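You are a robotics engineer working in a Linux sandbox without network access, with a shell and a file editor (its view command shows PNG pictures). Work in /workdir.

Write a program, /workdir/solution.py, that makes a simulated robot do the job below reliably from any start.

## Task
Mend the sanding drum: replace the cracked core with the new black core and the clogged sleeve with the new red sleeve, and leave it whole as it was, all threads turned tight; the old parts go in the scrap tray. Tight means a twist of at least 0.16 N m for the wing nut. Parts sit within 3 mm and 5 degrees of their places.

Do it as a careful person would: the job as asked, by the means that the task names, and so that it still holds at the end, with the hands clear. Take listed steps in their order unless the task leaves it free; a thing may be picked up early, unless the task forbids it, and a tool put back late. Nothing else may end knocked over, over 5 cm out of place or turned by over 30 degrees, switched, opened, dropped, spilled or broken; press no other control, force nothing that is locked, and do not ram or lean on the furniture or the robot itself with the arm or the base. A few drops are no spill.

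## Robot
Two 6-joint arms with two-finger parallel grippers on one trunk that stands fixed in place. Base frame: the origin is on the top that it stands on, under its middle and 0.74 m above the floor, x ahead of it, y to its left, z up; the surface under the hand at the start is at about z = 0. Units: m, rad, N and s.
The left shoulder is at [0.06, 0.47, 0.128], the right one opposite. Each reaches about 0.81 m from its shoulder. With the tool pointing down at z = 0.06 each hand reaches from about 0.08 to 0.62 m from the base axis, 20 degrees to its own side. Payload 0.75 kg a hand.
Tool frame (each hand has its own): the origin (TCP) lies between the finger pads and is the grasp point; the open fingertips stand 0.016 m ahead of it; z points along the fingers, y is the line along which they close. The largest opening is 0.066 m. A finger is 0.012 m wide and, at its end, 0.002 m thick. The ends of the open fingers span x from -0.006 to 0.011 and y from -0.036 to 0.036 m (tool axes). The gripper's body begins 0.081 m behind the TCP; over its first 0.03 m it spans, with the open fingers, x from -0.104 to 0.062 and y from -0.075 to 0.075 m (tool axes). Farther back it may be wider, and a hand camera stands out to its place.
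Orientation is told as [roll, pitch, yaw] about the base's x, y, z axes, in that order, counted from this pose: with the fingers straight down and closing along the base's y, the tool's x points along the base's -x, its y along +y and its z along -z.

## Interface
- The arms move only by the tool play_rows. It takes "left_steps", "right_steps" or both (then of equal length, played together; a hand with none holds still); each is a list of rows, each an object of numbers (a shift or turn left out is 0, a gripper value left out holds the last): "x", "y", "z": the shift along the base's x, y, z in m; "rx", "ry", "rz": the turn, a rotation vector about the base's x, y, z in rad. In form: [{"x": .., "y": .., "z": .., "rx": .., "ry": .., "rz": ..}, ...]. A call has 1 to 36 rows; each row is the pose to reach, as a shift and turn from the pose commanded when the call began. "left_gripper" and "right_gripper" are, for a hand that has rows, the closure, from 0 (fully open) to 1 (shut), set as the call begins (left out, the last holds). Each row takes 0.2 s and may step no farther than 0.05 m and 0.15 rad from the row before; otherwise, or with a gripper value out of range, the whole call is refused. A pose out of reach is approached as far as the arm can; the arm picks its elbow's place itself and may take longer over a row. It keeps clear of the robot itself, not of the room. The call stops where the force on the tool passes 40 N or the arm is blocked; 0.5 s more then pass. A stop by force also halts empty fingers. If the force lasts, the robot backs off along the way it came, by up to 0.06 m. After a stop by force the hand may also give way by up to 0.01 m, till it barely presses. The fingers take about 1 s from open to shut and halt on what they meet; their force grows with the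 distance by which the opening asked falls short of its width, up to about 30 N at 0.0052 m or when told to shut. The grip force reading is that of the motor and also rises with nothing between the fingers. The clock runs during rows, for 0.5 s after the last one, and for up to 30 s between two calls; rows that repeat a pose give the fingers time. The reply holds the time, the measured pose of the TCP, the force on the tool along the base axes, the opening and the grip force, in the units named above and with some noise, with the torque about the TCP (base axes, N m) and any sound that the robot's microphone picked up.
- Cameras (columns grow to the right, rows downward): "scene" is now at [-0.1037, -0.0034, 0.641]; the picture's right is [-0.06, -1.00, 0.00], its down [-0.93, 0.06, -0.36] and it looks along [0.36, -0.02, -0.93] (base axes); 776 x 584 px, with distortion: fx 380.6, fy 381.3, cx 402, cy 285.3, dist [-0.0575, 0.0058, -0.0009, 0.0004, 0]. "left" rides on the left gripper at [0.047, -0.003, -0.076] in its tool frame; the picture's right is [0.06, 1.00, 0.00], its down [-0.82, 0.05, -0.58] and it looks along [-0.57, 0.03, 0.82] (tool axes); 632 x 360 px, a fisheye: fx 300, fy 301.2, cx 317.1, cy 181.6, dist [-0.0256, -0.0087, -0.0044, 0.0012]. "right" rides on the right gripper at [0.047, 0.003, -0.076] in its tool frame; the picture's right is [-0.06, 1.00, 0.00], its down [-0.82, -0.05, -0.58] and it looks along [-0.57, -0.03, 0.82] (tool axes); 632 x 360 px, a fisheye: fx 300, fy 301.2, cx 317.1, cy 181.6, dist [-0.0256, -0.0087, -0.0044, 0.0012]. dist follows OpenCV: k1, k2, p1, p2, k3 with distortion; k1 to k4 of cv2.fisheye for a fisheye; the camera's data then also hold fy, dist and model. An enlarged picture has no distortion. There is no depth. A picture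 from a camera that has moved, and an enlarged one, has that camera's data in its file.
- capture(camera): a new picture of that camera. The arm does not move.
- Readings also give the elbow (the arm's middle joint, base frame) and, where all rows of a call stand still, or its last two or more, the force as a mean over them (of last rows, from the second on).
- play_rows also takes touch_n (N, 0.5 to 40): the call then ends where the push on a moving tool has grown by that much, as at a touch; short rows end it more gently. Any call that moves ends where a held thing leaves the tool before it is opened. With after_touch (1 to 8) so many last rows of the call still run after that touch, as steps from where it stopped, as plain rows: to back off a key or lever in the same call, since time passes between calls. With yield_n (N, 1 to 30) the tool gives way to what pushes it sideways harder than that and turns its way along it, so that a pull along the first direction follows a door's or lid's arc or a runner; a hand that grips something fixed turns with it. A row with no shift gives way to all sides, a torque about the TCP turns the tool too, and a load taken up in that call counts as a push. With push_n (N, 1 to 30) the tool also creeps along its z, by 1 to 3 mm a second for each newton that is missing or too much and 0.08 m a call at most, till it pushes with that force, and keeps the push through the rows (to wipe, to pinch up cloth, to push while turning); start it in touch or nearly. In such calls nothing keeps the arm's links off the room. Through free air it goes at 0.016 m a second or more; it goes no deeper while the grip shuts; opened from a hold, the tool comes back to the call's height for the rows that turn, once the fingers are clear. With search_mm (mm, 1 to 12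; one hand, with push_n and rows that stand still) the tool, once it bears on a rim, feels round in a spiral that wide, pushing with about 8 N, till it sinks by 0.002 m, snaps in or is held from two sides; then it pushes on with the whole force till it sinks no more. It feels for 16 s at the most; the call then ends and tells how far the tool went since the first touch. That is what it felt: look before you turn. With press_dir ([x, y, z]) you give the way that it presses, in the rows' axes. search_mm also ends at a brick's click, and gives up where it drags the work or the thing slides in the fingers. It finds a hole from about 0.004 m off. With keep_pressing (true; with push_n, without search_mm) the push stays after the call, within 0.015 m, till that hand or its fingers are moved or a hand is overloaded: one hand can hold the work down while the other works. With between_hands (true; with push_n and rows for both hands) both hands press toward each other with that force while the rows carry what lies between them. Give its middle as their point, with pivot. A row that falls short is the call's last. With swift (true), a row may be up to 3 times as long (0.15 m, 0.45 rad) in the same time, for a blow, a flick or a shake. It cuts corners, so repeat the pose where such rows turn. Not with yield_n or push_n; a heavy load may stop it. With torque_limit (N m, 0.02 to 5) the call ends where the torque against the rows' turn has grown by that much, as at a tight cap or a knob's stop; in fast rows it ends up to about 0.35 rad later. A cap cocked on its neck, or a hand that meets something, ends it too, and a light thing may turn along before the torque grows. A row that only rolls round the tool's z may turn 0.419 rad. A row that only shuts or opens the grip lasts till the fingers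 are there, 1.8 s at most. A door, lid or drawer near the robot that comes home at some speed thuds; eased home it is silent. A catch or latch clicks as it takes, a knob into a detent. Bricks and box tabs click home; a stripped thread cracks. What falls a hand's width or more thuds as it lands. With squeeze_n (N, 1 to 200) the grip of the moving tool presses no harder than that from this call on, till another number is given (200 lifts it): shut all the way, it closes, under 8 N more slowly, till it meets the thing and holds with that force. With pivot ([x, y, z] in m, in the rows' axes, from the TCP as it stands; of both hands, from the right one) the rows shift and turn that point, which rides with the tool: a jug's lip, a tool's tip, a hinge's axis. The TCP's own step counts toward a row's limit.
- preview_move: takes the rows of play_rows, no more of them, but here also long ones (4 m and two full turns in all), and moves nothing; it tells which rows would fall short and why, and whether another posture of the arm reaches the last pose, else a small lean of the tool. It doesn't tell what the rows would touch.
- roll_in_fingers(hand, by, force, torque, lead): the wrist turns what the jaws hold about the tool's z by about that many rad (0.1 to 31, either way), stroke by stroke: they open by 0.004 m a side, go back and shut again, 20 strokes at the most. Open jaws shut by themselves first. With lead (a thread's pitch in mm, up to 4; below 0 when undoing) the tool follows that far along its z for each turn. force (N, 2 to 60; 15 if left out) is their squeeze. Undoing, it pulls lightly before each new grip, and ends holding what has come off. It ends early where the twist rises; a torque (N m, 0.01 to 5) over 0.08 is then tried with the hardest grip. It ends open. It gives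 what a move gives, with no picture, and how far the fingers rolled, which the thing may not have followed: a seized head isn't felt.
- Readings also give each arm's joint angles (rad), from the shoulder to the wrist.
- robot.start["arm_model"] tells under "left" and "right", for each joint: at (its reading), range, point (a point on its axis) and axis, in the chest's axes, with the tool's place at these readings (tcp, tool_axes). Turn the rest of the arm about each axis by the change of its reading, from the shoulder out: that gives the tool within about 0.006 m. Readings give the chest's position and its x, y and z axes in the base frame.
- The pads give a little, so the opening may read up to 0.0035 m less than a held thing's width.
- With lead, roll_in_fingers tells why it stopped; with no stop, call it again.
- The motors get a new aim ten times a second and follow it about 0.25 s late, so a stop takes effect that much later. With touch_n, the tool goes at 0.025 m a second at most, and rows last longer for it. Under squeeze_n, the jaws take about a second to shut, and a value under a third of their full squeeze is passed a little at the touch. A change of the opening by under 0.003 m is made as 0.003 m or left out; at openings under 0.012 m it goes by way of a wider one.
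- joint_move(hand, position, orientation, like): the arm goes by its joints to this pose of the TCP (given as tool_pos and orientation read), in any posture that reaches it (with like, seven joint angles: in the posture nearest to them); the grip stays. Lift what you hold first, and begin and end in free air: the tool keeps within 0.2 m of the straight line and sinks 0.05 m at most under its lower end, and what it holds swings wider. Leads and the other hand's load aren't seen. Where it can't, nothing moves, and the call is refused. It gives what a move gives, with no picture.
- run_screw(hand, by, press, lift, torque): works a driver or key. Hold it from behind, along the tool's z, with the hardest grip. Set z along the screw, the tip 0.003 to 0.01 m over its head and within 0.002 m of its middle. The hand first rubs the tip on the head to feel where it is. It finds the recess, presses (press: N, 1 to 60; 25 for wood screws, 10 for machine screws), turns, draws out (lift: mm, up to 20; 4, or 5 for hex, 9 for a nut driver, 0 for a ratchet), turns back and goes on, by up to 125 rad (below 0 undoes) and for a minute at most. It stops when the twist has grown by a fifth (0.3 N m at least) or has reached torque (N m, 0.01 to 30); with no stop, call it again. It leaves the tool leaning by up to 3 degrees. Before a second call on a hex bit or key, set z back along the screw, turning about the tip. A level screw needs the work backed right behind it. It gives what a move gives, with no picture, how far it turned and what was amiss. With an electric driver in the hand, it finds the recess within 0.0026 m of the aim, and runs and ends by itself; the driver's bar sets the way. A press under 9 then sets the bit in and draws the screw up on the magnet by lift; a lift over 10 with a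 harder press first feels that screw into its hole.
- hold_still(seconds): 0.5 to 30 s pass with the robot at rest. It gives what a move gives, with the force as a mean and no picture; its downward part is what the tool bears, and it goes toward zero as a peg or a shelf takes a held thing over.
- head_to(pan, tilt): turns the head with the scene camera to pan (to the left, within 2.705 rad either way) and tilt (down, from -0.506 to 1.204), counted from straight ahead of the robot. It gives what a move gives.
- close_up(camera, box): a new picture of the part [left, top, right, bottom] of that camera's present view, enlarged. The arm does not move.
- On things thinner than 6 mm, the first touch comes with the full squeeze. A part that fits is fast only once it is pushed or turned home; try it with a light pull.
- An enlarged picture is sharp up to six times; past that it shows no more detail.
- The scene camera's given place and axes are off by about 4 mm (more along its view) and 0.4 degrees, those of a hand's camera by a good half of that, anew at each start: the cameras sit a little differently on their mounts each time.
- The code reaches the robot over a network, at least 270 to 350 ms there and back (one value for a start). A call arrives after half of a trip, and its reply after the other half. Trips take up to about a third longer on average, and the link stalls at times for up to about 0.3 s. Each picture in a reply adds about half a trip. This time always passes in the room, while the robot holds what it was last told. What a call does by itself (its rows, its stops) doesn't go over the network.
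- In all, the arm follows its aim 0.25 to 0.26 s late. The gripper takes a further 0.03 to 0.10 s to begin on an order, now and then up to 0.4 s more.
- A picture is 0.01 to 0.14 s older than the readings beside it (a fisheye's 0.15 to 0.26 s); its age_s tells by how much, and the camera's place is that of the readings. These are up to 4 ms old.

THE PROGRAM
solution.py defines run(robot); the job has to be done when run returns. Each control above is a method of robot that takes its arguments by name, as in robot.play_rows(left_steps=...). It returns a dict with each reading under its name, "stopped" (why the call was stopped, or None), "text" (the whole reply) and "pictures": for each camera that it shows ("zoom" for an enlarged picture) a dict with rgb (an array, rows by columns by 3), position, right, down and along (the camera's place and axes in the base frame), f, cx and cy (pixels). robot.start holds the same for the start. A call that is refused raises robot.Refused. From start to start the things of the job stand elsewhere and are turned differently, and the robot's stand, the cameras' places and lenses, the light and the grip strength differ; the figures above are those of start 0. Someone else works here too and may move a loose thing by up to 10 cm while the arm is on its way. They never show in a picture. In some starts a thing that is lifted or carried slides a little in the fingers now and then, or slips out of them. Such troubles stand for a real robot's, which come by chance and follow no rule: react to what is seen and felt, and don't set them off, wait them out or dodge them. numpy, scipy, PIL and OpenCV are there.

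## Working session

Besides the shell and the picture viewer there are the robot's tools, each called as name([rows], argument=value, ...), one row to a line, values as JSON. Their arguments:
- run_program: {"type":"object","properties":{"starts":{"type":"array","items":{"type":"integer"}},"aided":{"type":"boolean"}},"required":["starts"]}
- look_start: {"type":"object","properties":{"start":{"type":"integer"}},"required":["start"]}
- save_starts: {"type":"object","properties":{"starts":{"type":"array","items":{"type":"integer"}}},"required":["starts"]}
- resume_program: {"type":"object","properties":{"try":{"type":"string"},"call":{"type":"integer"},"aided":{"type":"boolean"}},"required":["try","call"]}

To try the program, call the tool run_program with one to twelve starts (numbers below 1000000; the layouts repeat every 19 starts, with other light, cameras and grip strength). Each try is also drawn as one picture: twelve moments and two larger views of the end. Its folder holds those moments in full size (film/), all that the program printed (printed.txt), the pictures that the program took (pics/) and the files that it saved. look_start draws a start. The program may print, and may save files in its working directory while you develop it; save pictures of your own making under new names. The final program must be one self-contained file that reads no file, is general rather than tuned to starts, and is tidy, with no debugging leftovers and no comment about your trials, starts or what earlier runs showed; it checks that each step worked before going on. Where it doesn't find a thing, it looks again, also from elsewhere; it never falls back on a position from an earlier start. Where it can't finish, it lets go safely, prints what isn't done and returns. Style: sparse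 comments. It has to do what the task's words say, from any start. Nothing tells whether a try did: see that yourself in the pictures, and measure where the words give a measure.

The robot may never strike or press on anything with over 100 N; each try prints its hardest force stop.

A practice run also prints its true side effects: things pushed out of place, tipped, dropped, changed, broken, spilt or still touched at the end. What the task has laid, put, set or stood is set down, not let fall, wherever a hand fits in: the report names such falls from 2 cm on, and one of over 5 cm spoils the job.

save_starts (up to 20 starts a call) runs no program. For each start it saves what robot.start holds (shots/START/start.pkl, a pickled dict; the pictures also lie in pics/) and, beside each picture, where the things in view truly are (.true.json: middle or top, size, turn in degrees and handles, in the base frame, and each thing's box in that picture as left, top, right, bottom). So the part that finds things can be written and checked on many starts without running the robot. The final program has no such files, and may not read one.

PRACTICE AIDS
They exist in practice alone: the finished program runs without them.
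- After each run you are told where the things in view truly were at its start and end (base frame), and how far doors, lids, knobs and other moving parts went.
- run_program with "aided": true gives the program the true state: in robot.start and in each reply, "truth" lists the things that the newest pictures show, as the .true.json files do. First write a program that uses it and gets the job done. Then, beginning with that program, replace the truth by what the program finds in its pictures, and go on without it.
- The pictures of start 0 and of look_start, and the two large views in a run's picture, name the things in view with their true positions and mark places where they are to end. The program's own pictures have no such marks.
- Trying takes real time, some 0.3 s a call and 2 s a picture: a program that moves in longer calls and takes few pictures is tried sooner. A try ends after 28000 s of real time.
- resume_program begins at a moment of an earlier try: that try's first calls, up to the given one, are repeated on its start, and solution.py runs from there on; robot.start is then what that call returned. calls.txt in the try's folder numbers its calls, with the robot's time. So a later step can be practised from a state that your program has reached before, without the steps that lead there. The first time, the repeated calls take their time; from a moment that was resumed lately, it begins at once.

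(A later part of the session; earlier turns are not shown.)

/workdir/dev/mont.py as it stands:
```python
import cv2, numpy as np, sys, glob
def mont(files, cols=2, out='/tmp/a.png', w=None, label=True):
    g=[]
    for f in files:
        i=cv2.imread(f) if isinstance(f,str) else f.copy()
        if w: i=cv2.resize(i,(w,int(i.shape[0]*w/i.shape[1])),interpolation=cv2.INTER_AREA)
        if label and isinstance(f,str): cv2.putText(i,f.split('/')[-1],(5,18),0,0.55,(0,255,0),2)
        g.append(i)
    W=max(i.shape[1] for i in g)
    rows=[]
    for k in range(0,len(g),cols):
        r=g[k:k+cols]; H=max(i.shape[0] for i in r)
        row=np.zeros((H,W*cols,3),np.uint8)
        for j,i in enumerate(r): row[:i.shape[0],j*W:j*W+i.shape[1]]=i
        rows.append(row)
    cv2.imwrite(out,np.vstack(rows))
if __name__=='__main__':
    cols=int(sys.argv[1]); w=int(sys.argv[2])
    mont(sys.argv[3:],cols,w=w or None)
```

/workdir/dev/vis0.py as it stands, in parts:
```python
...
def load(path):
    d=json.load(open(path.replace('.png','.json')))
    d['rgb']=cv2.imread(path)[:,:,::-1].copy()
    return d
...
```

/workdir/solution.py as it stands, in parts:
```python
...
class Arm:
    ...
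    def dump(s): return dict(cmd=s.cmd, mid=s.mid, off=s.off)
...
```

View /tmp/a.png

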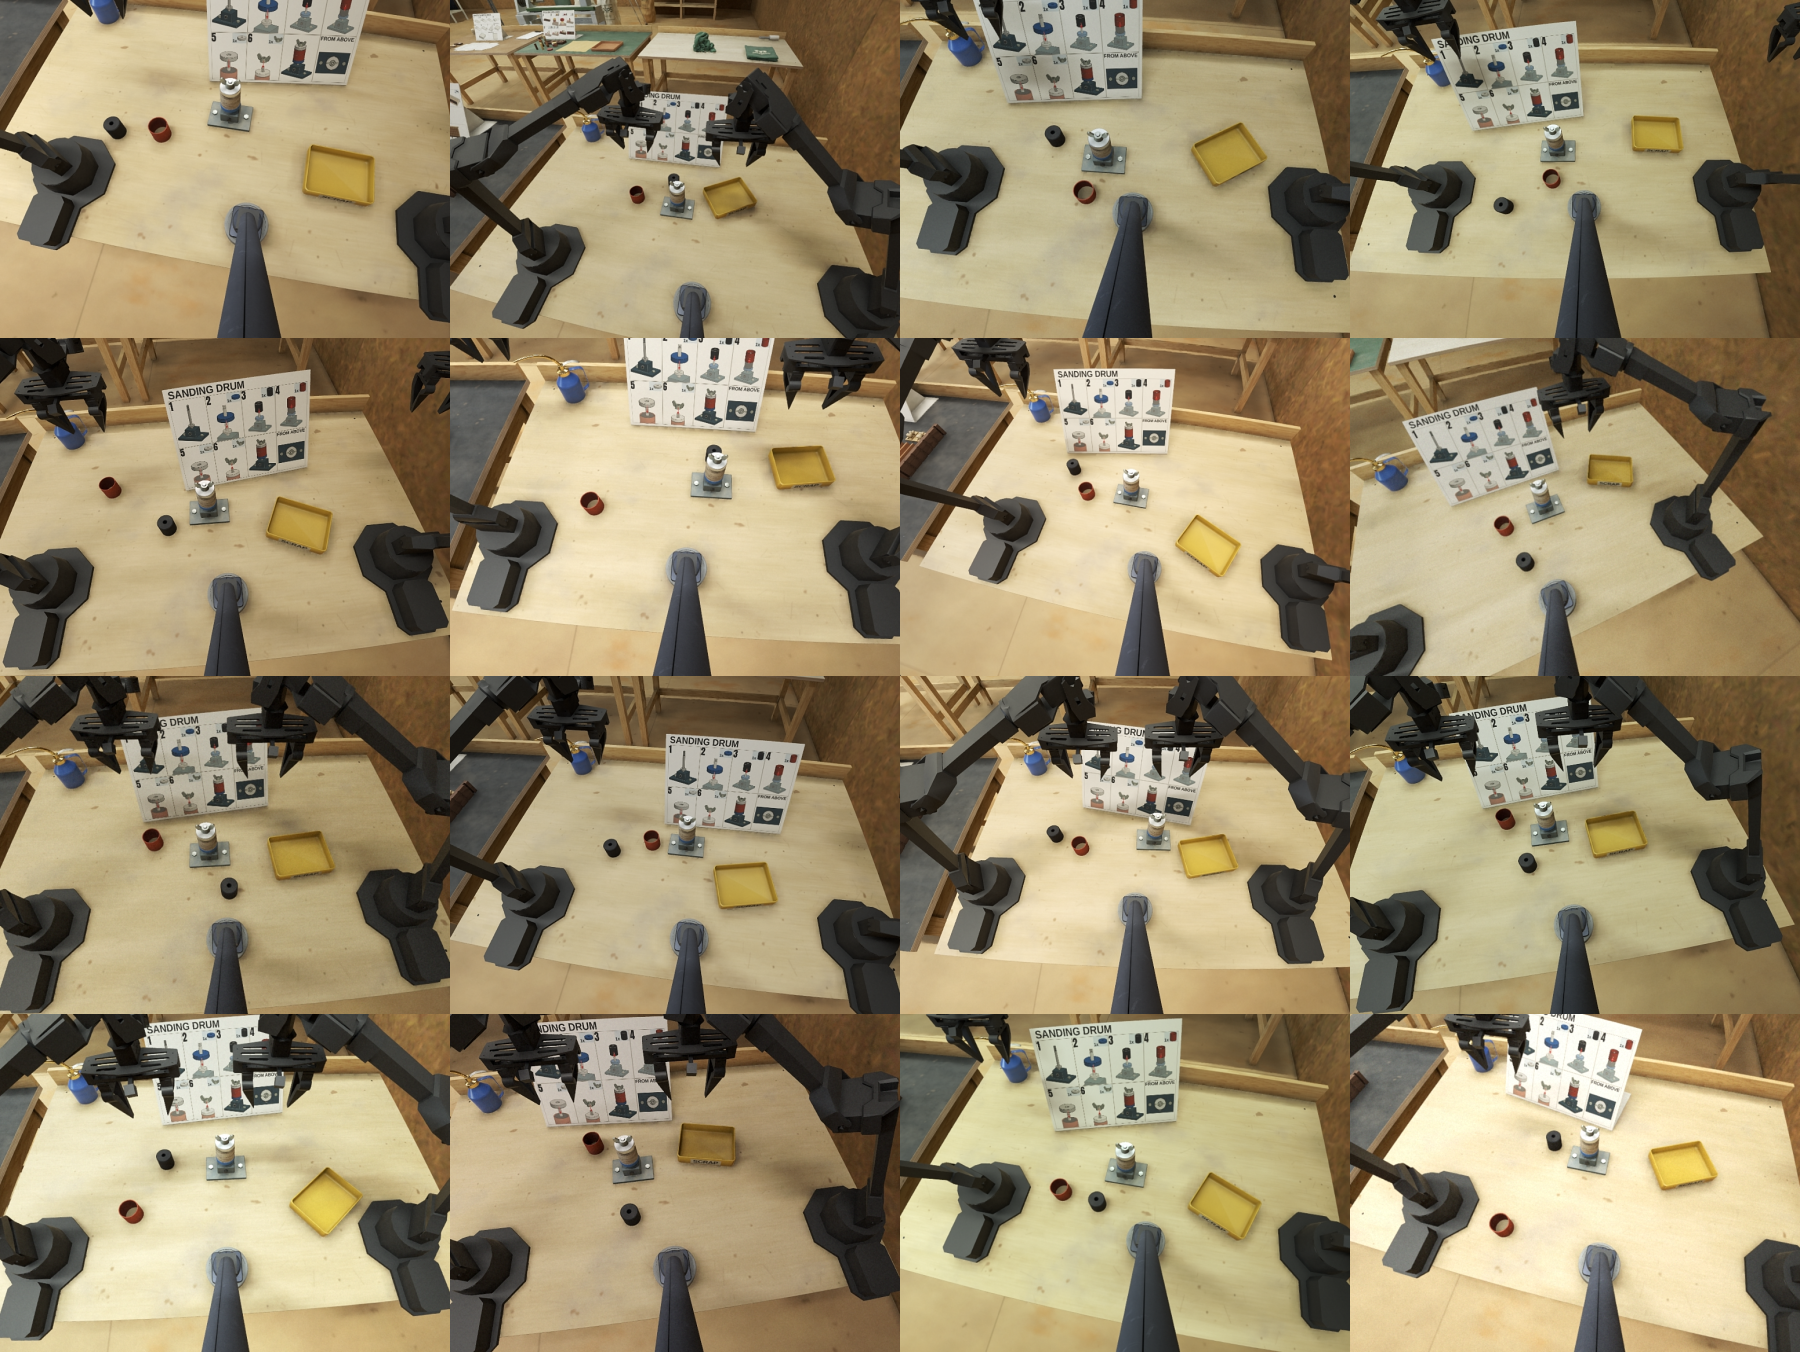

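```bash
cd /workdir/dev; cat > p1.py <<'EOF'
import cv2
import numpy as np
from scipy.spatial.transform import Rotation

inv, norm = np.linalg.inv, np.linalg.norm
DOWN = np.diag([-1., 1., -1.])


class Trouble(Exception):
    """A step did not work and cannot be mended."""


def turn(vector):
    return Rotation.from_rotvec(vector).as_matrix()


def turn_vector(R):
    return Rotation.from_matrix(R).as_rotvec()


def unit(v):
    return v / (norm(v, axis=-1, keepdims=True) + 1e-12)


def pose(p, R=None):
    T = np.eye(4)
    T[:3, 3] = p
    T[:3, :3] = np.eye(3) if R is None else R
    return T


def upright(x, y, z=0., yaw=0.):
    return pose([x, y, z], turn([0, 0, yaw]))


def lifted(T, dz):
    return pose([0, 0, dz]) @ T


def apply(T, points):
    return np.asarray(points) @ T[:3, :3].T + T[:3, 3]


def gap(A, B):
    """Shift and turn that lead from pose A to pose B."""
    return np.r_[B[:3, 3] - A[:3, 3], turn_vector(B[:3, :3] @ A[:3, :3].T)]


def moved(T, step):
    return pose(T[:3, 3] + step[:3], turn(step[3:]) @ T[:3, :3])


def between(A, B, step, angle):
    g = gap(A, B)
    n = max(1, int(np.ceil(max(norm(g[:3]) / step, norm(g[3:]) / angle))))
    return [moved(A, g * i / n) for i in range(1, n + 1)]


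def tool(p, yaw, tilt=0.):
    """Tool pose with the fingers down, leaning by tilt towards the heading yaw."""
    return pose(p, turn([0, 0, yaw]) @ turn([0, -tilt, 0]) @ DOWN)


def heading(T):
    return np.arctan2(-T[0, 1], T[1, 1])


def wrap(angle, period=2 * np.pi):
    return (angle + period / 2) % period - period / 2

EOF
cat > p3.py <<'EOF'

class Chain:
    """Kinematics of one arm."""

    def __init__(self, start, side):
        model = start['arm_model'][side]
        chest = pose(start['chest position'], np.array(start['chest axes']).T)
        self.used = [i for i, a in enumerate(model['axis']) if norm(a) > .5]
        self.zero = np.array(model['at'])[self.used]
        self.limits = np.array(model['range'])[self.used]
        self.points = apply(chest, model['point'])[self.used]
        self.axes = unit(np.array(model['axis'])[self.used] @ chest[:3, :3].T)
        self.tip = chest @ pose(model['tcp'], Rotation.from_matrix(np.array(model['tool_axes']).T).as_matrix())

    def forward(self, q):
        T, axes, points = np.eye(4), [], []
        for E, a, p in zip(turn(self.axes * (q - self.zero)[:, None]), self.axes, self.points):
            axes.append(T[:3, :3] @ a)
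            points.append(apply(T, p))
            T = T @ pose(p - E @ p, E)
        T = T @ self.tip
        return T, np.vstack([np.cross(axes, T[:3, 3] - points).T, np.array(axes).T])

    def solve(self, T, q):
        q = np.array(q, float)
        for _ in range(30):
            now, J = self.forward(q)
            e = gap(now, T)
            if abs(e).max() < 1e-5:
                break
            d = np.linalg.solve(J.T @ J + 1e-5 * np.eye(6), J.T @ e)
            q += d * min(1, .4 / abs(d).max())
        return q


class Arm:
    """One arm, steered in true coordinates through its sag, friction and joint offsets."""

    def __init__(self, robot, side):
        self.robot, self.side, self.reply = robot, side, robot.start
        self.chain = Chain(robot.start, side)
        self.command = self.read()
        self.offsets = np.zeros(6)
        self.bias = np.zeros((2, 6))

    def reading(self, name):
        return np.array(self.reply[f'{self.side}_{name}'])

    def read(self):
        return pose(self.reading('tool_pos'), Rotation.from_euler('xyz', self.reading('orientation')).as_matrix() @ DOWN)

    def joints(self):
        return self.chain.solve(self.read(), self.reading('joint angles')[self.chain.used])

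    def where(self):
        return self.chain.forward(self.joints() + self.offsets)[0]

    def trail(self, q, sense):
        """How far each joint's command has to lead it when it turns in this sense."""
        lever = self.chain.forward(q)[1][2]
        forth = np.array([.0025, -.002, -.0015, .003, .003 + .07 * lever[4], .003]) + self.bias[0]
        back = np.array([-.0025, .07 * lever[1], -.013, -.003, -.003 + .07 * lever[4], -.003]) + self.bias[1]
        return (forth + back) / 2 + sense * (forth - back) / 2

    def play(self, poses, grip=None, **options):
        """Sends the poses as rows; returns why the robot stopped, if it did."""
        if grip is not None:
            options[f'{self.side}_gripper'] = float(grip)
        for i in range(0, len(poses), 36):
            part = poses[i:i + 36]
            rows = [dict(zip(('x', 'y', 'z', 'rx', 'ry', 'rz'), map(float, gap(self.command, T)))) for T in part]
            self.reply = self.robot.play_rows(**{f'{self.side}_steps': rows}, **options)
            stop = self.reply['stopped']
            if stop:
                self.command = self.command_after(stop, [self.command] + part)
                return stop
            self.command = part[-1]
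        return None

    def command_after(self, stop, poses):
        row = re.search(r'row (\d+)', stop)
        if not row or 'line' not in stop:
            return self.read()
        k = min(int(row[1]), len(poses) - 1)
        way = unit(poses[k][:3, 3] - poses[max(k - 2, 0)][:3, 3])
        return pose(way * (way @ (self.read() - poses[k])[:3, 3])) @ poses[k]

    def move(self, *goals, step=.03, learn=True, **options):
        here, q = self.where(), self.joints() + self.offsets
        poses, sense = [self.command], np.zeros(6)
        for goal in goals:
            for T in between(here, goal, step, .12):
                q, before = self.chain.solve(T, q), q
                sense = np.sign(q - before) * (abs(q - before) > .001)
                aim = self.chain.forward(q - self.offsets + self.trail(q, sense))[0]
                poses += between(poses[-1], aim, .049, .148)
            here = goal
        stop = self.play(poses[1:] + poses[-1:], **options)
        if learn and not stop:
            miss = np.clip(q - self.offsets - self.joints(), -.015, .015) * (sense != 0)
            self.bias += miss * (.375 + .125 * np.outer([1, -1], sense))
        return stop

    def settle(self, goal, within=.001, tries=5):
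        for _ in range(tries):
            self.move(goal)
            miss = gap(self.where(), goal)
            if norm(miss[:2]) < within and abs(miss[2]) < 1.5 * within:
                break

    def jump(self, T):
        """Goes by the joints, which also fixes the commanded pose anew."""
        angles = Rotation.from_matrix(T[:3, :3] @ DOWN).as_euler('xyz')
        self.reply = self.robot.joint_move(hand=self.side, position=T[:3, 3].tolist(), orientation=angles.tolist())
        self.command = T

    def grip(self, closure, **options):
        self.play([self.command], grip=closure, **options)
        return float(self.reading('grip_width'))

    def roll(self, angle, shift=(0, 0, 0), pace=.41, **options):
        """Turns the hand about its own axis, anticlockwise from above for a positive angle."""
        way = np.r_[shift, -angle * self.command[:3, 2]]
        n = int(np.ceil(abs(angle) / pace))
        return self.play([moved(self.command, way * i / n) for i in range(n + 1)], **options)

EOF
sed -i '1s/^/import re\n\n/' p1.py
cat > dv.py <<'EOF'

import pickle, time, os
np.set_printoptions(precision=4, suppress=True, linewidth=220)
class Spy:
    def __init__(s, robot): s.r = robot; s.start = robot.start; s.Refused = robot.Refused; s.n = 0; s.log = []; s.truth = robot.start.get('truth')
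    def __getattr__(s, name):
        def f(**kw):
            r = getattr(s.r, name)(**kw); s.n += 1
            if 'truth' in r: s.truth = r['truth']
            if r.get('stopped'): print('   STOP', s.n, r['stopped'][:150])
            if 'sound' in r: print('   SOUND', r['sound'])
            s.log.append((s.n, name, kw, {k: v for k, v in r.items() if k not in ('pictures', 'text')})); return r
        return f
    def thing(s, name):
        for o in s.truth or []:
            if o['name'] == name and 'centre' in o: return o
    def tr(s, *names): return ' | '.join('%s %s y%s t%s' % (n, (np.array(o['centre']) * 1000).round().astype(int), o['yaw'], o['tilt']) for n in names for o in [s.thing(n)] if o)
    def show(s, a, tag, *names):
        q = a.joints(); lag = a.chain.solve(a.command, q) - q
        print(s.n, a.side[0], tag, (a.where()[:3, 3] * 1000).round(1), 'lag', (lag * 1000).round().astype(int), 'F', a.reading('force'), 'Tz', a.reading('torque')[2], 'w', a.reading('grip_width'), s.tr(*names))
    def check(s, name, *objs):
        print('CHECK', name, s.n); pickle.dump([{k: v for k, v in o.__dict__.items() if k not in ('robot', 'reply', 'chain', 'arms')} for o in objs], open(name + '.pkl', 'wb'))
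    def restore(s, path, *objs):
        for o, d in zip(objs, pickle.load(open('/workdir/runs/' + path + '.pkl', 'rb'))): o.__dict__.update(d)
    def save(s): pickle.dump(s.log, open('log.pkl', 'wb'))
BOX = [187, 0, 447, 260]
EOF
cat > e9.py <<'EOF'
def run(robot):
    b = Spy(robot); a = Arm(b, 'right'); l = Arm(b, 'left')
    a.offsets = np.array([-0.0086, 0.0124, -0.0062, -0.0077, 0.0278, -0.0706]); l.offsets = np.radians([-0.19, 0.11, 0, -0.34, 0.7, 0])
    at = lambda x, y, z, yaw=0, tilt=0: tool([x, y, z], yaw, tilt)
    zoom = lambda a: b.close_up(camera=a.side, box=BOX)
    a.jump(at(.17, -.2, .25, 1.57)); b.close_up(camera='scene', box=[400, 0, 700, 230]); b.show(a, 'jump')
    a.move(at(.16, -.31, .2), at(.16, -.31, .065)); b.show(a, 'over', 'clogged sleeve'); zoom(a)
    a.move(at(.16, -.31, .03), step=.005, touch_n=4); b.show(a, 'down', 'clogged sleeve')
    a.grip(0); a.move(at(.16, -.31, .2), at(.175, -.01, .2)); b.show(a, 'look', 'clogged sleeve'); zoom(a)
    a.move(at(.2, -.01, .19)); a.settle(at(.2, -.01, .115), .002); a.grip(1, squeeze_n=15); b.show(a, 'gripped'); zoom(a)
    a.move(at(.2, -.01, .21), step=.01); b.show(a, 'up', 'cracked core', 'guide wheel'); zoom(a)
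    a.move(at(.165, -.24, .21), at(.165, -.24, .065)); a.move(at(.165, -.24, .03), step=.005, touch_n=4); b.show(a, 'down', 'cracked core')
    a.grip(0); a.move(at(.165, -.24, .15)); b.show(a, 'up', 'cracked core'); zoom(a); a.move(at(.25, -.4, .25)); b.show(a, 'home')
    l.jump(at(.18, .2, .25)); l.move(at(.175, -.01, .2)); b.show(l, 'look'); zoom(l)
    l.move(at(.155, .303, .2), at(.155, .303, .1)); b.show(l, 'look'); zoom(l)
    l.move(at(.18, .303, .08)); l.settle(at(.18, .303, .042)); l.grip(1, squeeze_n=15); b.show(l, 'gripped', 'black core'); zoom(l)
    l.move(at(.18, .303, .21), at(.2, -.01, .21)); l.settle(at(.2, -.01, .203)); b.show(l, 'over', 'black core'); zoom(l)
    b.check('coreover', a, l)
    l.move(at(.2, -.01, .18), step=.004, touch_n=5); b.show(l, 'in', 'black core'); zoom(l)
    l.move(at(.2, -.01, .105), step=.005, touch_n=8); b.show(l, 'down', 'black core'); zoom(l)
    l.grip(0); l.move(at(.2, -.01, .2), at(.175, -.01, .2)); b.show(l, 'look', 'black core'); zoom(l)
    l.move(at(.02, .253, .2, -1), at(.007, .278, .1, -1.57)); b.show(l, 'look'); zoom(l)
    l.move(at(.007, .253, .08, -1.57)); l.settle(at(.007, .253, .042, -1.57)); l.grip(1, squeeze_n=10); b.show(l, 'gripped', 'red sleeve'); zoom(l)
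    l.move(at(.007, .253, .21, -1.57), at(.2, -.01, .21)); l.settle(at(.2, -.01, .175)); b.show(l, 'over', 'red sleeve'); zoom(l)
    b.check('sleeveover', a, l)
    l.move(at(.2, -.01, .155), step=.004, touch_n=5); b.show(l, 'in', 'red sleeve'); zoom(l)
    l.move(at(.2, -.01, .105), step=.005, touch_n=8); b.show(l, 'down', 'red sleeve'); zoom(l)
    l.grip(0); l.move(at(.2, -.01, .2), at(.175, -.01, .2)); b.show(l, 'look', 'red sleeve', 'black core'); zoom(l)
    l.move(at(.2, .3, .25)); b.check('sleeveon', a, l)
    b.save()
EOF
cat p1.py p3.py dv.py e9.py > ../solution.py
```

```text
(no output)
```

resume_program(try="runs/010_start0", call=108, aided=true)

```text
start 0: the program ran to its end; ended at 315 s after 66 calls; force stops 0; side effects: none; picture: runs/013_start0/film.png
truly, at the start (base frame, m): guide wheel middle [0.2, -0.01, 0.068], turned -90.0 degrees; black core middle [0.18, 0.303, 0.025], turned 166.0 degrees; red sleeve middle [0.007, 0.253, 0.025], turned -158.0 degrees; clamp washer middle [0.2, -0.01, 0.13], turned -90.0 degrees; wing nut middle [0.2, -0.01, 0.149], turned -90.0 degrees; cracked core middle [0.2, -0.01, 0.099], turned -90.0 degrees; clogged sleeve middle [0.2, -0.01, 0.099], turned -90.0 degrees; scrap tray top [0.161, -0.278, 0.004], turned -99.0 degrees; oil can middle [0.53, 0.52, 0.093], turned -60.0 degrees; scrap tray middle [0.161, -0.278, 0.018], turned -99.0 degrees
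truly, at the end (base frame, m): guide wheel middle [0.2, -0.01, 0.068], turned -85.0 degrees; black core middle [0.2, -0.01, 0.099], turned 169.0 degrees; red sleeve middle [0.042, 0.3, 0.025], turned -157.0 degrees; clamp washer middle [0.101, -0.127, 0.006], turned -90.0 degrees; wing nut middle [0.191, -0.142, 0.012], turned -93.0 degrees; cracked core middle [0.167, -0.242, 0.029], turned -85.0 degrees; clogged sleeve middle [0.161, -0.314, 0.029], turned -89.0 degrees; scrap tray top [0.16, -0.278, 0.004], turned -99.0 degrees; scrap tray middle [0.16, -0.278, 0.018], turned -99.0 degrees; leaflet middle [0.416, -0.065, 0.133], turned -84.0 degrees; oil can middle [0.53, 0.52, 0.093], turned -60.0 degrees
-3.7] Tz -0.04 w 0.066 cracked core [ 167 -242   29] y-85.0 t0
20 r home [ 250.4 -401.5  250. ] lag [ 3  3 -8  1 -3  1] F [-4.5 -1.2 -4. ] Tz -0.02 w 0.066 
22 l look [174.9 -11.1 196.3] lag [  2  -8 -15   0   8   7] F [-2.3 12.9 -5.5] Tz 0.02 w 0.066 
24 l look [155.4 301.4 101.3] lag [-1 -6  3 -1 -2  0] F [-1.2 -0.8  4.3] Tz 0.0 w 0.066 
28 l gripped [179.1 303.7  42. ] lag [ 4  0 -3 -1 -3  5] F [ 2.4 -2.8  6.8] Tz 0.02 w 0.0424 black core [180 305  25] y166.0 t0
33 l over [199.5 -10.2 202.1] lag [ -4 -43  -2  -2  -4  -4] F [ 2.2 -9.1 -0.7] Tz -0.01 w 0.0424 black core [199 -10 186] y165.0 t0
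CHECK coreover 34
   STOP 35 stopped in row 2 (left hand): the force on the tool changed by as much as was asked; the commanded pose now lies on the row's line, as far along as th
35 l in [199.6 -10.8 199.9] lag [  6 -54  88  -1 -76   5] F [ 2.2 -4.9  0.5] Tz 0.02 w 0.0424 black core [200 -10 183] y165.0 t0
   STOP 37 stopped in row 1 (left hand): the force on the tool changed by as much as was asked; the commanded pose now lies on the row's line, as far along as th
37 l down [200.  -10.8 192.1] lag [  9 -59  96   0 -85   7] F [  3.4 -13.5   3.3] Tz 0.02 w 0.043 black core [200 -10 176] y165.0 t0
40 l look [177.   -9.1 217.3] lag [  6 -50  74   0 -66  12] F [  3.4 -17.2   5.2] Tz 0.01 w 0.066 black core [200 -10  99] y169.0 t0
42 l look [ 10.5 281.6 115. ] lag [ 15  35  30   2 -73   7] F [ 0.8 -1.3  3.5] Tz 0.02 w 0.066 
50 l gripped [  7.6 254.7  44.8] lag [ 12  47  12  10 -71   1] F [ 1.2  3.4 -0.2] Tz 0.06 w 0.0002 red sleeve [ 42 300  25] y-157.0 t0
57 l over [199.4 -13.3 176.2] lag [  9 -10  56   2 -60   5] F [ 0.6 -1.   2.6] Tz 0.02 w 0.0002 red sleeve [ 42 300  25] y-157.0 t0
CHECK sleeveover 58
   STOP 59 stopped in row 4 (left hand): the force on the tool changed by as much as was asked; the commanded pose now lies on the row's line, as far along as th
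59 l in [199.1 -13.3 171.9] lag [ 12   5  -4  -2 -13  11] F [-3.2 12.4 -4.1] Tz 0.02 w 0.0002 red sleeve [ 42 300  25] y-157.0 t0
   STOP 61 stopped in row 1 (left hand): the force on the tool changed by as much as was asked; the commanded pose now lies on the row's line, as far along as th
61 l down [199.2 -13.5 171.8] lag [ 10   4  -4   3 -13  11] F [-3.7 12.9 -3.6] Tz -0.05 w 0.0002 red sleeve [ 42 300  25] y-157.0 t0
64 l look [171.5 -12.5 196. ] lag [  4 -42  40   5 -45   7] F [  4.  -16.4   3.1] Tz -0.02 w 0.0656 red sleeve [ 42 300  25] y-157.0 t0 | black core [200 -10  99] y169.0 t0
CHECK sleeveon 66
```

```bash
cd /workdir; head -14 runs/013_start0/printed.txt | cut -c1-200; python3 dev/mont.py 5 320 runs/013_start0/pics/*zoom.png;  python3 - <<'EOF'
import pickle
L=pickle.load(open('/workdir/runs/013_start0/log.pkl','rb'))
for n,name,kw,r in L:
    if n in (31,32,33,35,37,59): print(n,[round(w['z']*1000,1) for w in kw['left_steps']], r['left_tool_pos'], r['stopped'])
EOF
```

```text
2 r jump [ 173.2 -201.8  242.4] lag [  0 -23   2  -2  -3  -1] F [1.6 7.8 3.3] Tz -0.02 w 0.0508 
3 r over [ 160.9 -309.8   67.2] lag [ 3  6  1  1 -7  3] F [-0.9  0.2  3.5] Tz 0.01 w 0.0508 clogged sleeve [ 164 -311   51] y-89.0 t1
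   STOP 5 stopped in row 7 (right hand): the force on the tool changed by as much as was asked; the commanded pose now lies on the row's line, as far along as t
5 r down [ 159.2 -310.8   42.5] lag [ 0  3 -2 -3 -9  1] F [ 2.   3.4 -4.7] Tz 0.04 w 0.0508 clogged sleeve [ 162 -312   29] y-89.0 t1
7 r look [175.  -10.1 198.2] lag [ 2 -4 -8  1 -4  7] F [ -2.5 -10.8  -5. ] Tz 0.04 w 0.0656 clogged sleeve [ 162 -312   29] y-89.0 t0
11 r gripped [199.3 -10.2 113.9] lag [  1  -7   4   2 -12   1] F [-0.2  1.4  6.2] Tz 0.01 w 0.0452 
13 r up [198.6  -9.7 208.4] lag [ 0 -7 -6 -2 -5 -2] F [-3.3 -8.8 -5.1] Tz 0.02 w 0.0452 cracked core [199 -10 193] y-86.0 t0 | guide wheel [201 -10  68] y-85.0 t0
   STOP 16 stopped in row 7 (right hand): the force on the tool changed by as much as was asked; the commanded pose now lies on the row's line, as far along as t
16 r down [ 163.7 -240.5   45.3] lag [-1  6 -5 -1  0  3] F [-0.6  0.6 -1.5] Tz 0.05 w 0.0452 cracked core [ 167 -242   29] y-85.0 t0
18 r up [ 164.1 -240.7  151. ] lag [ -6 -12  -7   5  -7  -8] F [ 1.   0.2 -3.7] Tz -0.04 w 0.066 cracked core [ 167 -242   29] y-85.0 t0
20 r home [ 250.4 -401.5  250. ] lag [ 3  3 -8  1 -3  1] F [-4.5 -1.2 -4. ] Tz -0.02 w 0.066 
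22 l look [174.9 -11.1 196.3] lag [  2  -8 -15   0   8   7] F [-2.3 12.9 -5.5] Tz 0.02 w 0.066 
24 l look [155.4 301.4 101.3] lag [-1 -6  3 -1 -2  0] F [-1.2 -0.8  4.3] Tz 0.0 w 0.066 
28 l gripped [179.1 303.7  42. ] lag [ 4  0 -3 -1 -3  5] F [ 2.4 -2.8  6.8] Tz 0.02 w 0.0424 black core [180 305  25] y166.0 t0
31 [7.4, 7.4] [0.1956, -0.0145, 0.2016] None
32 [3.9, 3.9] [0.1956, -0.0135, 0.2027] None
33 [-0.7, -0.7] [0.1974, -0.0132, 0.2031] None
35 [-5.2, -8.9, -12.6, -16.3, -20.0, -23.7, -23.7] [0.1975, -0.0138, 0.2009] stopped in row 2 (left hand): the force on the tool changed by as much as was asked; the commanded pose now lies on the row's line, as far along as the tool got
37 [15.1, 10.1, 5.1, 0.1, -4.9, -9.9, -23.1, -28.1, -33.1, -38.1, -43.0, -56.3, -61.3, -66.2, -71.2, -76.2, -81.2, -86.2, -91.2, -91.2] [0.1979, -0.0138, 0.1931] stopped in row 1 (left hand): the force on the tool changed by as much as was asked; the commanded pose now lies on the row's line, as far along as the tool got
59 [-2.9, -6.4, -10.0, -13.5, -17.1, -20.7, -20.7] [0.197, -0.0163, 0.1729] stopped in row 4 (left hand): the force on the tool changed by as much as was asked; the commanded pose now lies on the row's line, as far along as the tool got
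```

View /tmp/a.png

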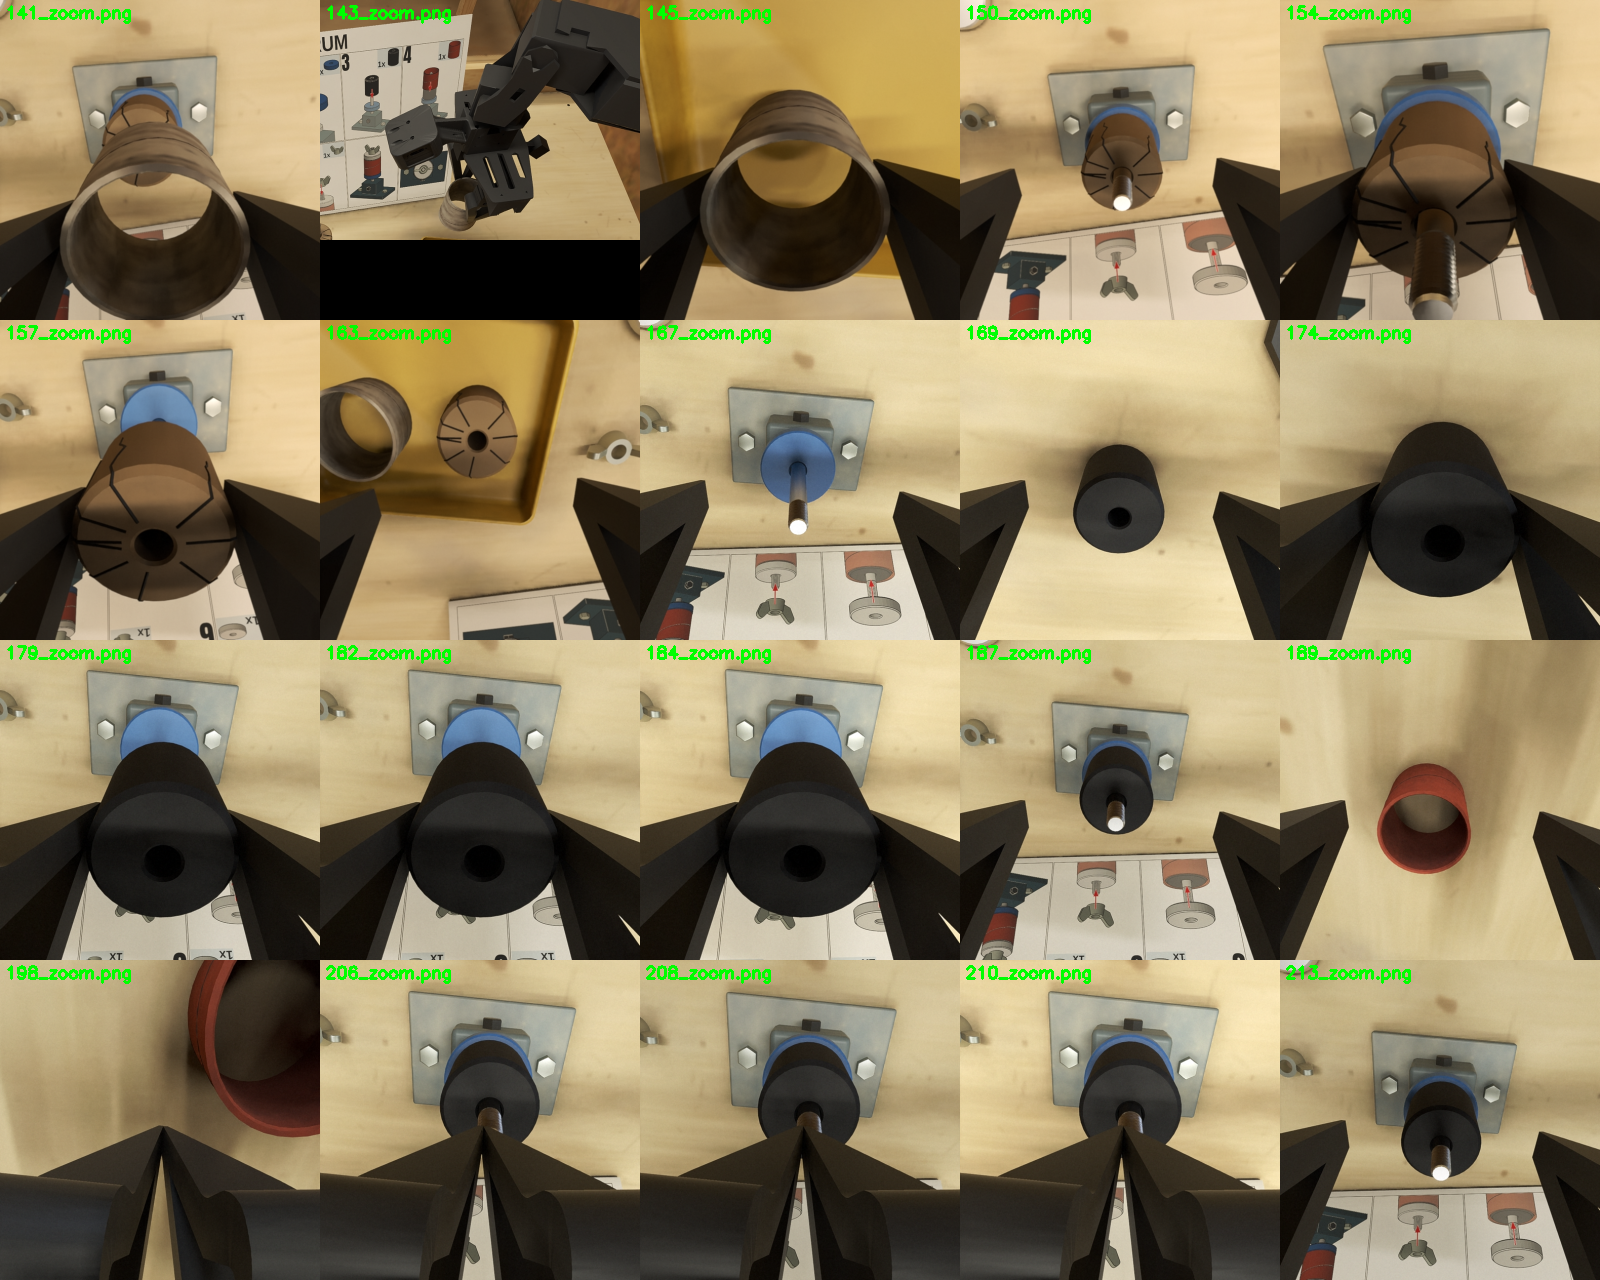

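```bash
cd /workdir; python3 - <<'EOF'
import pickle
L=pickle.load(open('/workdir/runs/013_start0/log.pkl','rb'))
for n,name,kw,r in L:
    if 41<=n<=51 and 'truth' in r:
        s=[o for o in r['truth'] if o['name']=='red sleeve']
        print(n,name,r.get('time'),r.get('left_tool_pos'),r.get('left_force'),s[0]['centre'] if s else None)
EOF
```

```text
41 close_up None None None [0.007, 0.253, 0.025]
42 play_rows 277.8 [0.0082, 0.2797, 0.1154] [0.8, -1.3, 3.5] [0.007, 0.253, 0.025]
43 close_up None None None [0.007, 0.253, 0.025]
44 play_rows 279.7 [0.0063, 0.254, 0.0916] [0.4, 5.9, 0.2] [0.043, 0.296, 0.025]
45 play_rows 281.2 [0.0063, 0.2564, 0.0525] [0.1, -1.2, 3.7] [0.042, 0.3, 0.025]
46 play_rows 282.4 [0.0062, 0.2544, 0.0507] [1.0, 4.9, 0.0] [0.042, 0.3, 0.025]
47 play_rows 283.6 [0.0072, 0.2538, 0.049] [-0.4, -0.6, 4.5] [0.042, 0.3, 0.025]
48 play_rows 284.9 [0.0074, 0.2531, 0.0472] [0.9, 0.5, 3.4] [0.042, 0.3, 0.025]
49 play_rows 286.1 [0.0054, 0.2529, 0.0451] [1.0, 3.1, 1.9] [0.042, 0.3, 0.025]
50 play_rows 291.0 [0.0054, 0.2526, 0.0452] [1.2, 3.4, -0.2] [0.042, 0.3, 0.025]
51 close_up None None None [0.042, 0.3, 0.025]
```

```bash
cd /workdir/dev; python3 - <<'EOF'
s=open('p3.py').read()
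a=s.index("    def command_after"); b=s.index("    def move(")
s=s[:a]+'''    def command_after(self, stop, poses):
        row = re.search(r'row (\\d+)', stop)
        if not row or 'line' not in stop:
            return self.read()
        last, way = poses[min(int(row[1]), len(poses) - 1)], unit(gap(poses[1], poses[-1])[:3])
        return pose(way * (way @ gap(last, self.read())[:3])) @ last

'''+s[b:]
open('p3.py','w').write(s)
EOF
cat > e10.py <<'EOF'
def run(robot):
    b = Spy(robot); a = Arm(b, 'right'); l = Arm(b, 'left'); b.restore('013_start0/sleeveon', a, l); l.bias *= 0
    at = lambda x, y, z, yaw=0, tilt=0: tool([x, y, z], yaw, tilt)
    zoom = lambda a: b.close_up(camera=a.side, box=BOX)
    def tests(l, name, z, offs):
        for d in offs:
            l.move(at(.2 + d[0], -.01 + d[1], z + .016)); l.move(at(.2 + d[0], -.01 + d[1], z + .005), step=.005); b.show(l, 'over %s' % (d,), name)
            l.move(at(.2 + d[0], -.01 + d[1], z - .01), step=.003, learn=False); b.show(l, '   in', name)
            l.move(at(.2 + d[0], -.01 + d[1], z + .016), step=.005)
    l.jump(at(.1, .3, .2, -.5)); l.move(at(.042, .3, .085, -1.57)); zoom(l); l.settle(at(.042, .3, .042, -1.57)); l.grip(1, squeeze_n=10); b.show(l, 'gripped', 'red sleeve'); zoom(l)
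    l.move(at(.042, .3, .21, -1.57), at(.2, -.01, .21)); l.settle(at(.2, -.01, .18)); b.show(l, 'over', 'red sleeve'); zoom(l)
    tests(l, 'red sleeve', .124 + .042, [(.003, 0), (0, .003), (-.004, 0), (0, -.004), (0, 0)])
    l.move(at(.2, -.01, .172), step=.005); l.move(at(.2, -.01, .108), step=.005, touch_n=12); b.show(l, 'down', 'red sleeve'); zoom(l)
    l.grip(0); l.move(at(.2, -.01, .2), at(.175, -.01, .2)); b.show(l, 'look', 'red sleeve', 'black core'); zoom(l)
    l.move(at(.2, .3, .25)); b.check('sleeveon', a, l)
    a.jump(at(.15, -.2, .2)); a.move(at(.081, -.127, .06)); zoom(a); a.move(at(.099, -.1255, .045)); a.settle(at(.099, -.1255, .0195)); a.grip(1, squeeze_n=15); b.show(a, 'gripped', 'clamp washer'); zoom(a)
    a.move(at(.1, -.125, .21), at(.2, -.01, .21)); a.settle(at(.2, -.01, .19)); b.show(a, 'over', 'clamp washer'); zoom(a)
    tests(a, 'clamp washer', .154 + .0195, [(.003, 0), (0, .003), (-.004, 0), (0, 0)])
    a.move(at(.2, -.01, .18), step=.005); a.move(at(.2, -.01, .135), step=.005, touch_n=12); b.show(a, 'down', 'clamp washer'); zoom(a)
    a.grip(0); a.move(at(.2, -.01, .2), at(.175, -.01, .2)); b.show(a, 'look', 'clamp washer'); zoom(a)
    a.move(at(.17, -.142, .2), at(.17, -.142, .07)); zoom(a); a.move(at(.189, -.141, .05)); a.settle(at(.189, -.141, .024, -.05)); a.grip(1, squeeze_n=20); b.show(a, 'gripped', 'wing nut'); zoom(a)
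    a.move(at(.19, -.14, .21), at(.2, -.01, .21)); a.settle(at(.2, -.01, .195)); b.show(a, 'over', 'wing nut'); zoom(a)
    b.check('nutover', a, l)
    tests(a, 'wing nut', .154 + .024, [(.003, 0), (0, .003), (0, 0)])
    b.check('nutover2', a, l)
    b.save()
EOF
cat p1.py p3.py dv.py e10.py > ../solution.py; tail -1 ../runs/013_start0/calls.txt
```

```text
174 315.1 s play_rows
```

resume_program(try="runs/013_start0", call=174, aided=true)

```text
start 0: the program ran to its end; ended at 481 s after 98 calls; force stops 0; side effects: drum washer on the floor; drum nut is still touched; picture: runs/014_start0/film.png
truly, at the start (base frame, m): guide wheel middle [0.2, -0.01, 0.068], turned -90.0 degrees; black core middle [0.18, 0.303, 0.025], turned 166.0 degrees; red sleeve middle [0.007, 0.253, 0.025], turned -158.0 degrees; clamp washer middle [0.2, -0.01, 0.13], turned -90.0 degrees; wing nut middle [0.2, -0.01, 0.149], turned -90.0 degrees; cracked core middle [0.2, -0.01, 0.099], turned -90.0 degrees; clogged sleeve middle [0.2, -0.01, 0.099], turned -90.0 degrees; scrap tray top [0.161, -0.278, 0.004], turned -99.0 degrees; oil can middle [0.53, 0.52, 0.093], turned -60.0 degrees; scrap tray middle [0.161, -0.278, 0.018], turned -99.0 degrees
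truly, at the end (base frame, m): guide wheel middle [0.2, -0.01, 0.068], turned -96.0 degrees; black core middle [0.2, -0.01, 0.099], turned 154.0 degrees; red sleeve middle [0.214, -0.009, 0.137], turned -75.0 degrees; clamp washer middle [-0.435, -0.172, -0.734], turned -39.0 degrees; wing nut middle [0.202, -0.012, 0.204], turned -89.0 degrees; cracked core middle [0.167, -0.242, 0.029], turned -85.0 degrees; clogged sleeve middle [0.161, -0.314, 0.029], turned -89.0 degrees; scrap tray top [0.16, -0.278, 0.004], turned -99.0 degrees; leaflet middle [0.416, -0.065, 0.133], turned -84.0 degrees; scrap tray middle [0.16, -0.278, 0.018], turned -99.0 degrees; oil can middle [0.53, 0.52, 0.093], turned -60.0 degrees
.01 w 0.0504 clamp washer [200 -11 179] y-90.0 t0
51 r over (0.003, 0) [203.2  -9.8 187.7] lag [  2 -10  10  -1  -5   2] F [ 3.3  9.5 11.8] Tz 0.01 w 0.0504 clamp washer [204 -10 176] y-90.0 t1
52 r    in [203.2 -10.  169. ] lag [ 2  5  0 -1  6  2] F [ 2.2  1.9 10.2] Tz 0.05 w 0.0472 clamp washer [204 -10 176] y-89.0 t3
55 r over (0, 0.003) [199.1  -8.1 176.9] lag [  1 -33  -7   1   3   0] F [ 4.4 14.6  2.1] Tz 0.0 w 0.0472 clamp washer [200  -8 184] y-90.0 t3
56 r    in [198.7  -6.5 165.2] lag [ -1 -17  -1   0   1  -5] F [ 3.  10.5  7.2] Tz 0.02 w 0.047 clamp washer [197  -7 174] y-89.0 t30
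59 r over (-0.004, 0) [195.3 -10.  178.3] lag [ -1 -19  -4   3   0  -1] F [2.2 6.6 2.8] Tz 0.03 w 0.047 clamp washer [194 -11 187] y-89.0 t31
60 r    in [194.1  -9.6 163.7] lag [ -4 -19  -3   3  -2  -5] F [1.5 8.8 4.7] Tz 0.01 w 0.047 clamp washer [192 -10 172] y-89.0 t31
63 r over (0, 0) [199.5 -10.3 176.4] lag [  0 -39   2  -1  -6   0] F [ 4.1 14.9  2.7] Tz -0.05 w 0.047 clamp washer [198 -11 185] y-89.0 t31
64 r    in [199.   -8.8 164.6] lag [ -2 -23   7   1  -6   0] F [ 3.  10.2  7.1] Tz 0.0 w 0.047 clamp washer [197  -9 173] y-89.0 t40
67 r down [186.2  -6.7 138.3] lag [-25   0   1 -11  -6  -1] F [-4.6  1.9  8.7] Tz 0.0 w 0.0468 clamp washer [183  -7 147] y-88.0 t61
70 r look [172.2  -9.4 199.9] lag [ -6 -29  -7   3   4  -5] F [ 3.2 12.9  3.4] Tz 0.04 w 0.066 clamp washer [-257  409 -123] y-154.0 t88
79 r gripped [ 188.2 -141.4   23.7] lag [  1 -26  -2  -4   5   4] F [1.8 7.8 0.4] Tz 0.0 w 0.0476 wing nut [ 191 -142   12] y-93.0 t0
85 r over [199.3 -10.5 194.2] lag [-1 -5 -6 -1  2 -2] F [0.6 1.4 5. ] Tz -0.01 w 0.0476 wing nut [201 -11 183] y-91.0 t1
CHECK nutover 86
88 r over (0.003, 0) [201.6  -8.6 187.6] lag [ -4 -11  -4  -1   8  -2] F [2.5 8.3 6.5] Tz -0.03 w 0.0442 wing nut [203 -10 184] y-90.0 t9
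89 r    in [202.4  -8.3 175.9] lag [-4  1 13  3 -4 -1] F [-2.7 -5.   7.4] Tz 0.01 w 0.0406 wing nut [204 -11 185] y-89.0 t16
92 r over (0, 0.003) [200.1  -8.  180.3] lag [  0 -23  -8   2   4   1] F [ 1.6  3.7 -0.5] Tz 0.0 w 0.0402 wing nut [202 -11 190] y-89.0 t18
93 r    in [200.3  -5.4 175.1] lag [ -1 -17  14   1  -7  -1] F [3.6 9.5 9.7] Tz 0.01 w 0.0402 wing nut [202  -9 185] y-89.0 t16
96 r over (0, 0) [200.4  -9.5 184.6] lag [ -1 -17  -5   3   3  -2] F [0.3 1.3 1.2] Tz 0.03 w 0.0402 wing nut [202 -13 194] y-89.0 t17
97 r    in [200.4  -9.2 175.8] lag [  0 -10   5   0  -3  -1] F [1.7 8.6 9.4] Tz -0.01 w 0.0402 wing nut [202 -12 185] y-89.0 t16
CHECK nutover2 98
```

```bash
cd /workdir; head -24 runs/014_start0/printed.txt | cut -c1-170
```

```text
5 l gripped [ 42.2 301.5  42. ] lag [-4  7 -6  7 -4 -7] F [-0.3  1.5  0.9] Tz 0.0 w 0.0496 red sleeve [ 46 300  25] y-157.0 t0
9 l over [199.7 -10.4 180. ] lag [ -5 -36   0   1  -1   2] F [  4.  -15.4   2.9] Tz 0.03 w 0.0496 red sleeve [205  -9 164] y-67.0 t0
12 l over (0.003, 0) [203.2  -9.6 172.1] lag [ -1 -33  -4  -1  -1  -2] F [  4.9 -16.5   3. ] Tz -0.02 w 0.0496 red sleeve [208  -9 156] y-67.0 t0
13 l    in [209.9  -9.3 157.6] lag [ 11 -16  -4   3   7  -2] F [ 4.3 -6.5  4. ] Tz 0.01 w 0.049 red sleeve [216  -9 142] y-67.0 t23
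16 l over (0, 0.003) [199.2  -6.2 173.3] lag [  3 -30  -3   1  -3  -2] F [  4.3 -14.1   3.2] Tz -0.02 w 0.049 red sleeve [205  -5 157] y-68.0 t23
17 l    in [194.3  -9.3 158.5] lag [-10   0  -1  -5   1   0] F [-0.9 -3.   6.2] Tz -0.03 w 0.0488 red sleeve [202  -9 144] y-66.0 t3
20 l over (-0.004, 0) [196.3 -10.4 170.4] lag [ -4 -41   6   1 -10  -2] F [  4.6 -16.5   3.4] Tz 0.01 w 0.049 red sleeve [204 -10 156] y-65.0 t3
21 l    in [196.2  -9.5 155.9] lag [ -1 -19  -5   0  -1  -1] F [ 2.1 -9.3  2.9] Tz 0.01 w 0.0488 red sleeve [203  -9 142] y-65.0 t8
24 l over (0, -0.004) [200.1 -14.5 170.2] lag [-1 -5  0 -1 -4 -3] F [ 0.6 -2.2  3.7] Tz -0.01 w 0.0488 red sleeve [207 -14 156] y-65.0 t8
25 l    in [199.8 -15.9 159.9] lag [ -3 -20  11   0  -7  -2] F [ 1.4 -7.9  6.8] Tz 0.0 w 0.0492 red sleeve [207 -15 147] y-66.0 t7
28 l over (0, 0) [199.9  -9.9 171.3] lag [ -3 -39   5   4  -7   1] F [  4.5 -16.9   3.7] Tz 0.03 w 0.0492 red sleeve [207  -9 159] y-66.0 t8
29 l    in [200.9 -10.2 155.3] lag [  0 -23   2  -1  -2   1] F [-0.9  1.1 -0.9] Tz 0.02 w 0.0484 red sleeve [210  -9 143] y-66.0 t18
   STOP 32 stopped in row 9 (left hand): the force on the tool changed by as much as was asked; the commanded pose now lies on the row's line, as far along as th
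32 l down [199.   -9.3 144.4] lag [-3 -1  2 -1 -8  2] F [-2.9  9.8 -3.8] Tz -0.02 w 0.049 red sleeve [212  -8 143] y-67.0 t26
35 l look [173.2 -11.1 209.9] lag [ -2 -49  54   0 -48  -1] F [  3.8 -17.3   5.7] Tz -0.01 w 0.066 red sleeve [213  -7 138] y-68.0 t28 | black core [200 -10  99] y161.0 t
CHECK sleeveon 37
45 r gripped [  99.  -125.    18.8] lag [  2 -26  -7  -3   9   4] F [0.5 4.7 0.3] Tz 0.02 w 0.0504 clamp washer [ 101 -127    6] y-90.0 t0
48 r over [199.7 -10.4 190.8] lag [  2 -37   2   3  -4  -2] F [ 4.4 13.8  3. ] Tz 0.01 w 0.0504 clamp washer [200 -11 179] y-90.0 t0
51 r over (0.003, 0) [203.2  -9.8 187.7] lag [  2 -10  10  -1  -5   2] F [ 3.3  9.5 11.8] Tz 0.01 w 0.0504 clamp washer [204 -10 176] y-90.0 t1
52 r    in [203.2 -10.  169. ] lag [ 2  5  0 -1  6  2] F [ 2.2  1.9 10.2] Tz 0.05 w 0.0472 clamp washer [204 -10 176] y-89.0 t3
55 r over (0, 0.003) [199.1  -8.1 176.9] lag [  1 -33  -7   1   3   0] F [ 4.4 14.6  2.1] Tz 0.0 w 0.0472 clamp washer [200  -8 184] y-90.0 t3
56 r    in [198.7  -6.5 165.2] lag [ -1 -17  -1   0   1  -5] F [ 3.  10.5  7.2] Tz 0.02 w 0.047 clamp washer [197  -7 174] y-89.0 t30
59 r over (-0.004, 0) [195.3 -10.  178.3] lag [ -1 -19  -4   3   0  -1] F [2.2 6.6 2.8] Tz 0.03 w 0.047 clamp washer [194 -11 187] y-89.0 t31
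60 r    in [194.1  -9.6 163.7] lag [ -4 -19  -3   3  -2  -5] F [1.5 8.8 4.7] Tz 0.01 w 0.047 clamp washer [192 -10 172] y-89.0 t31
```

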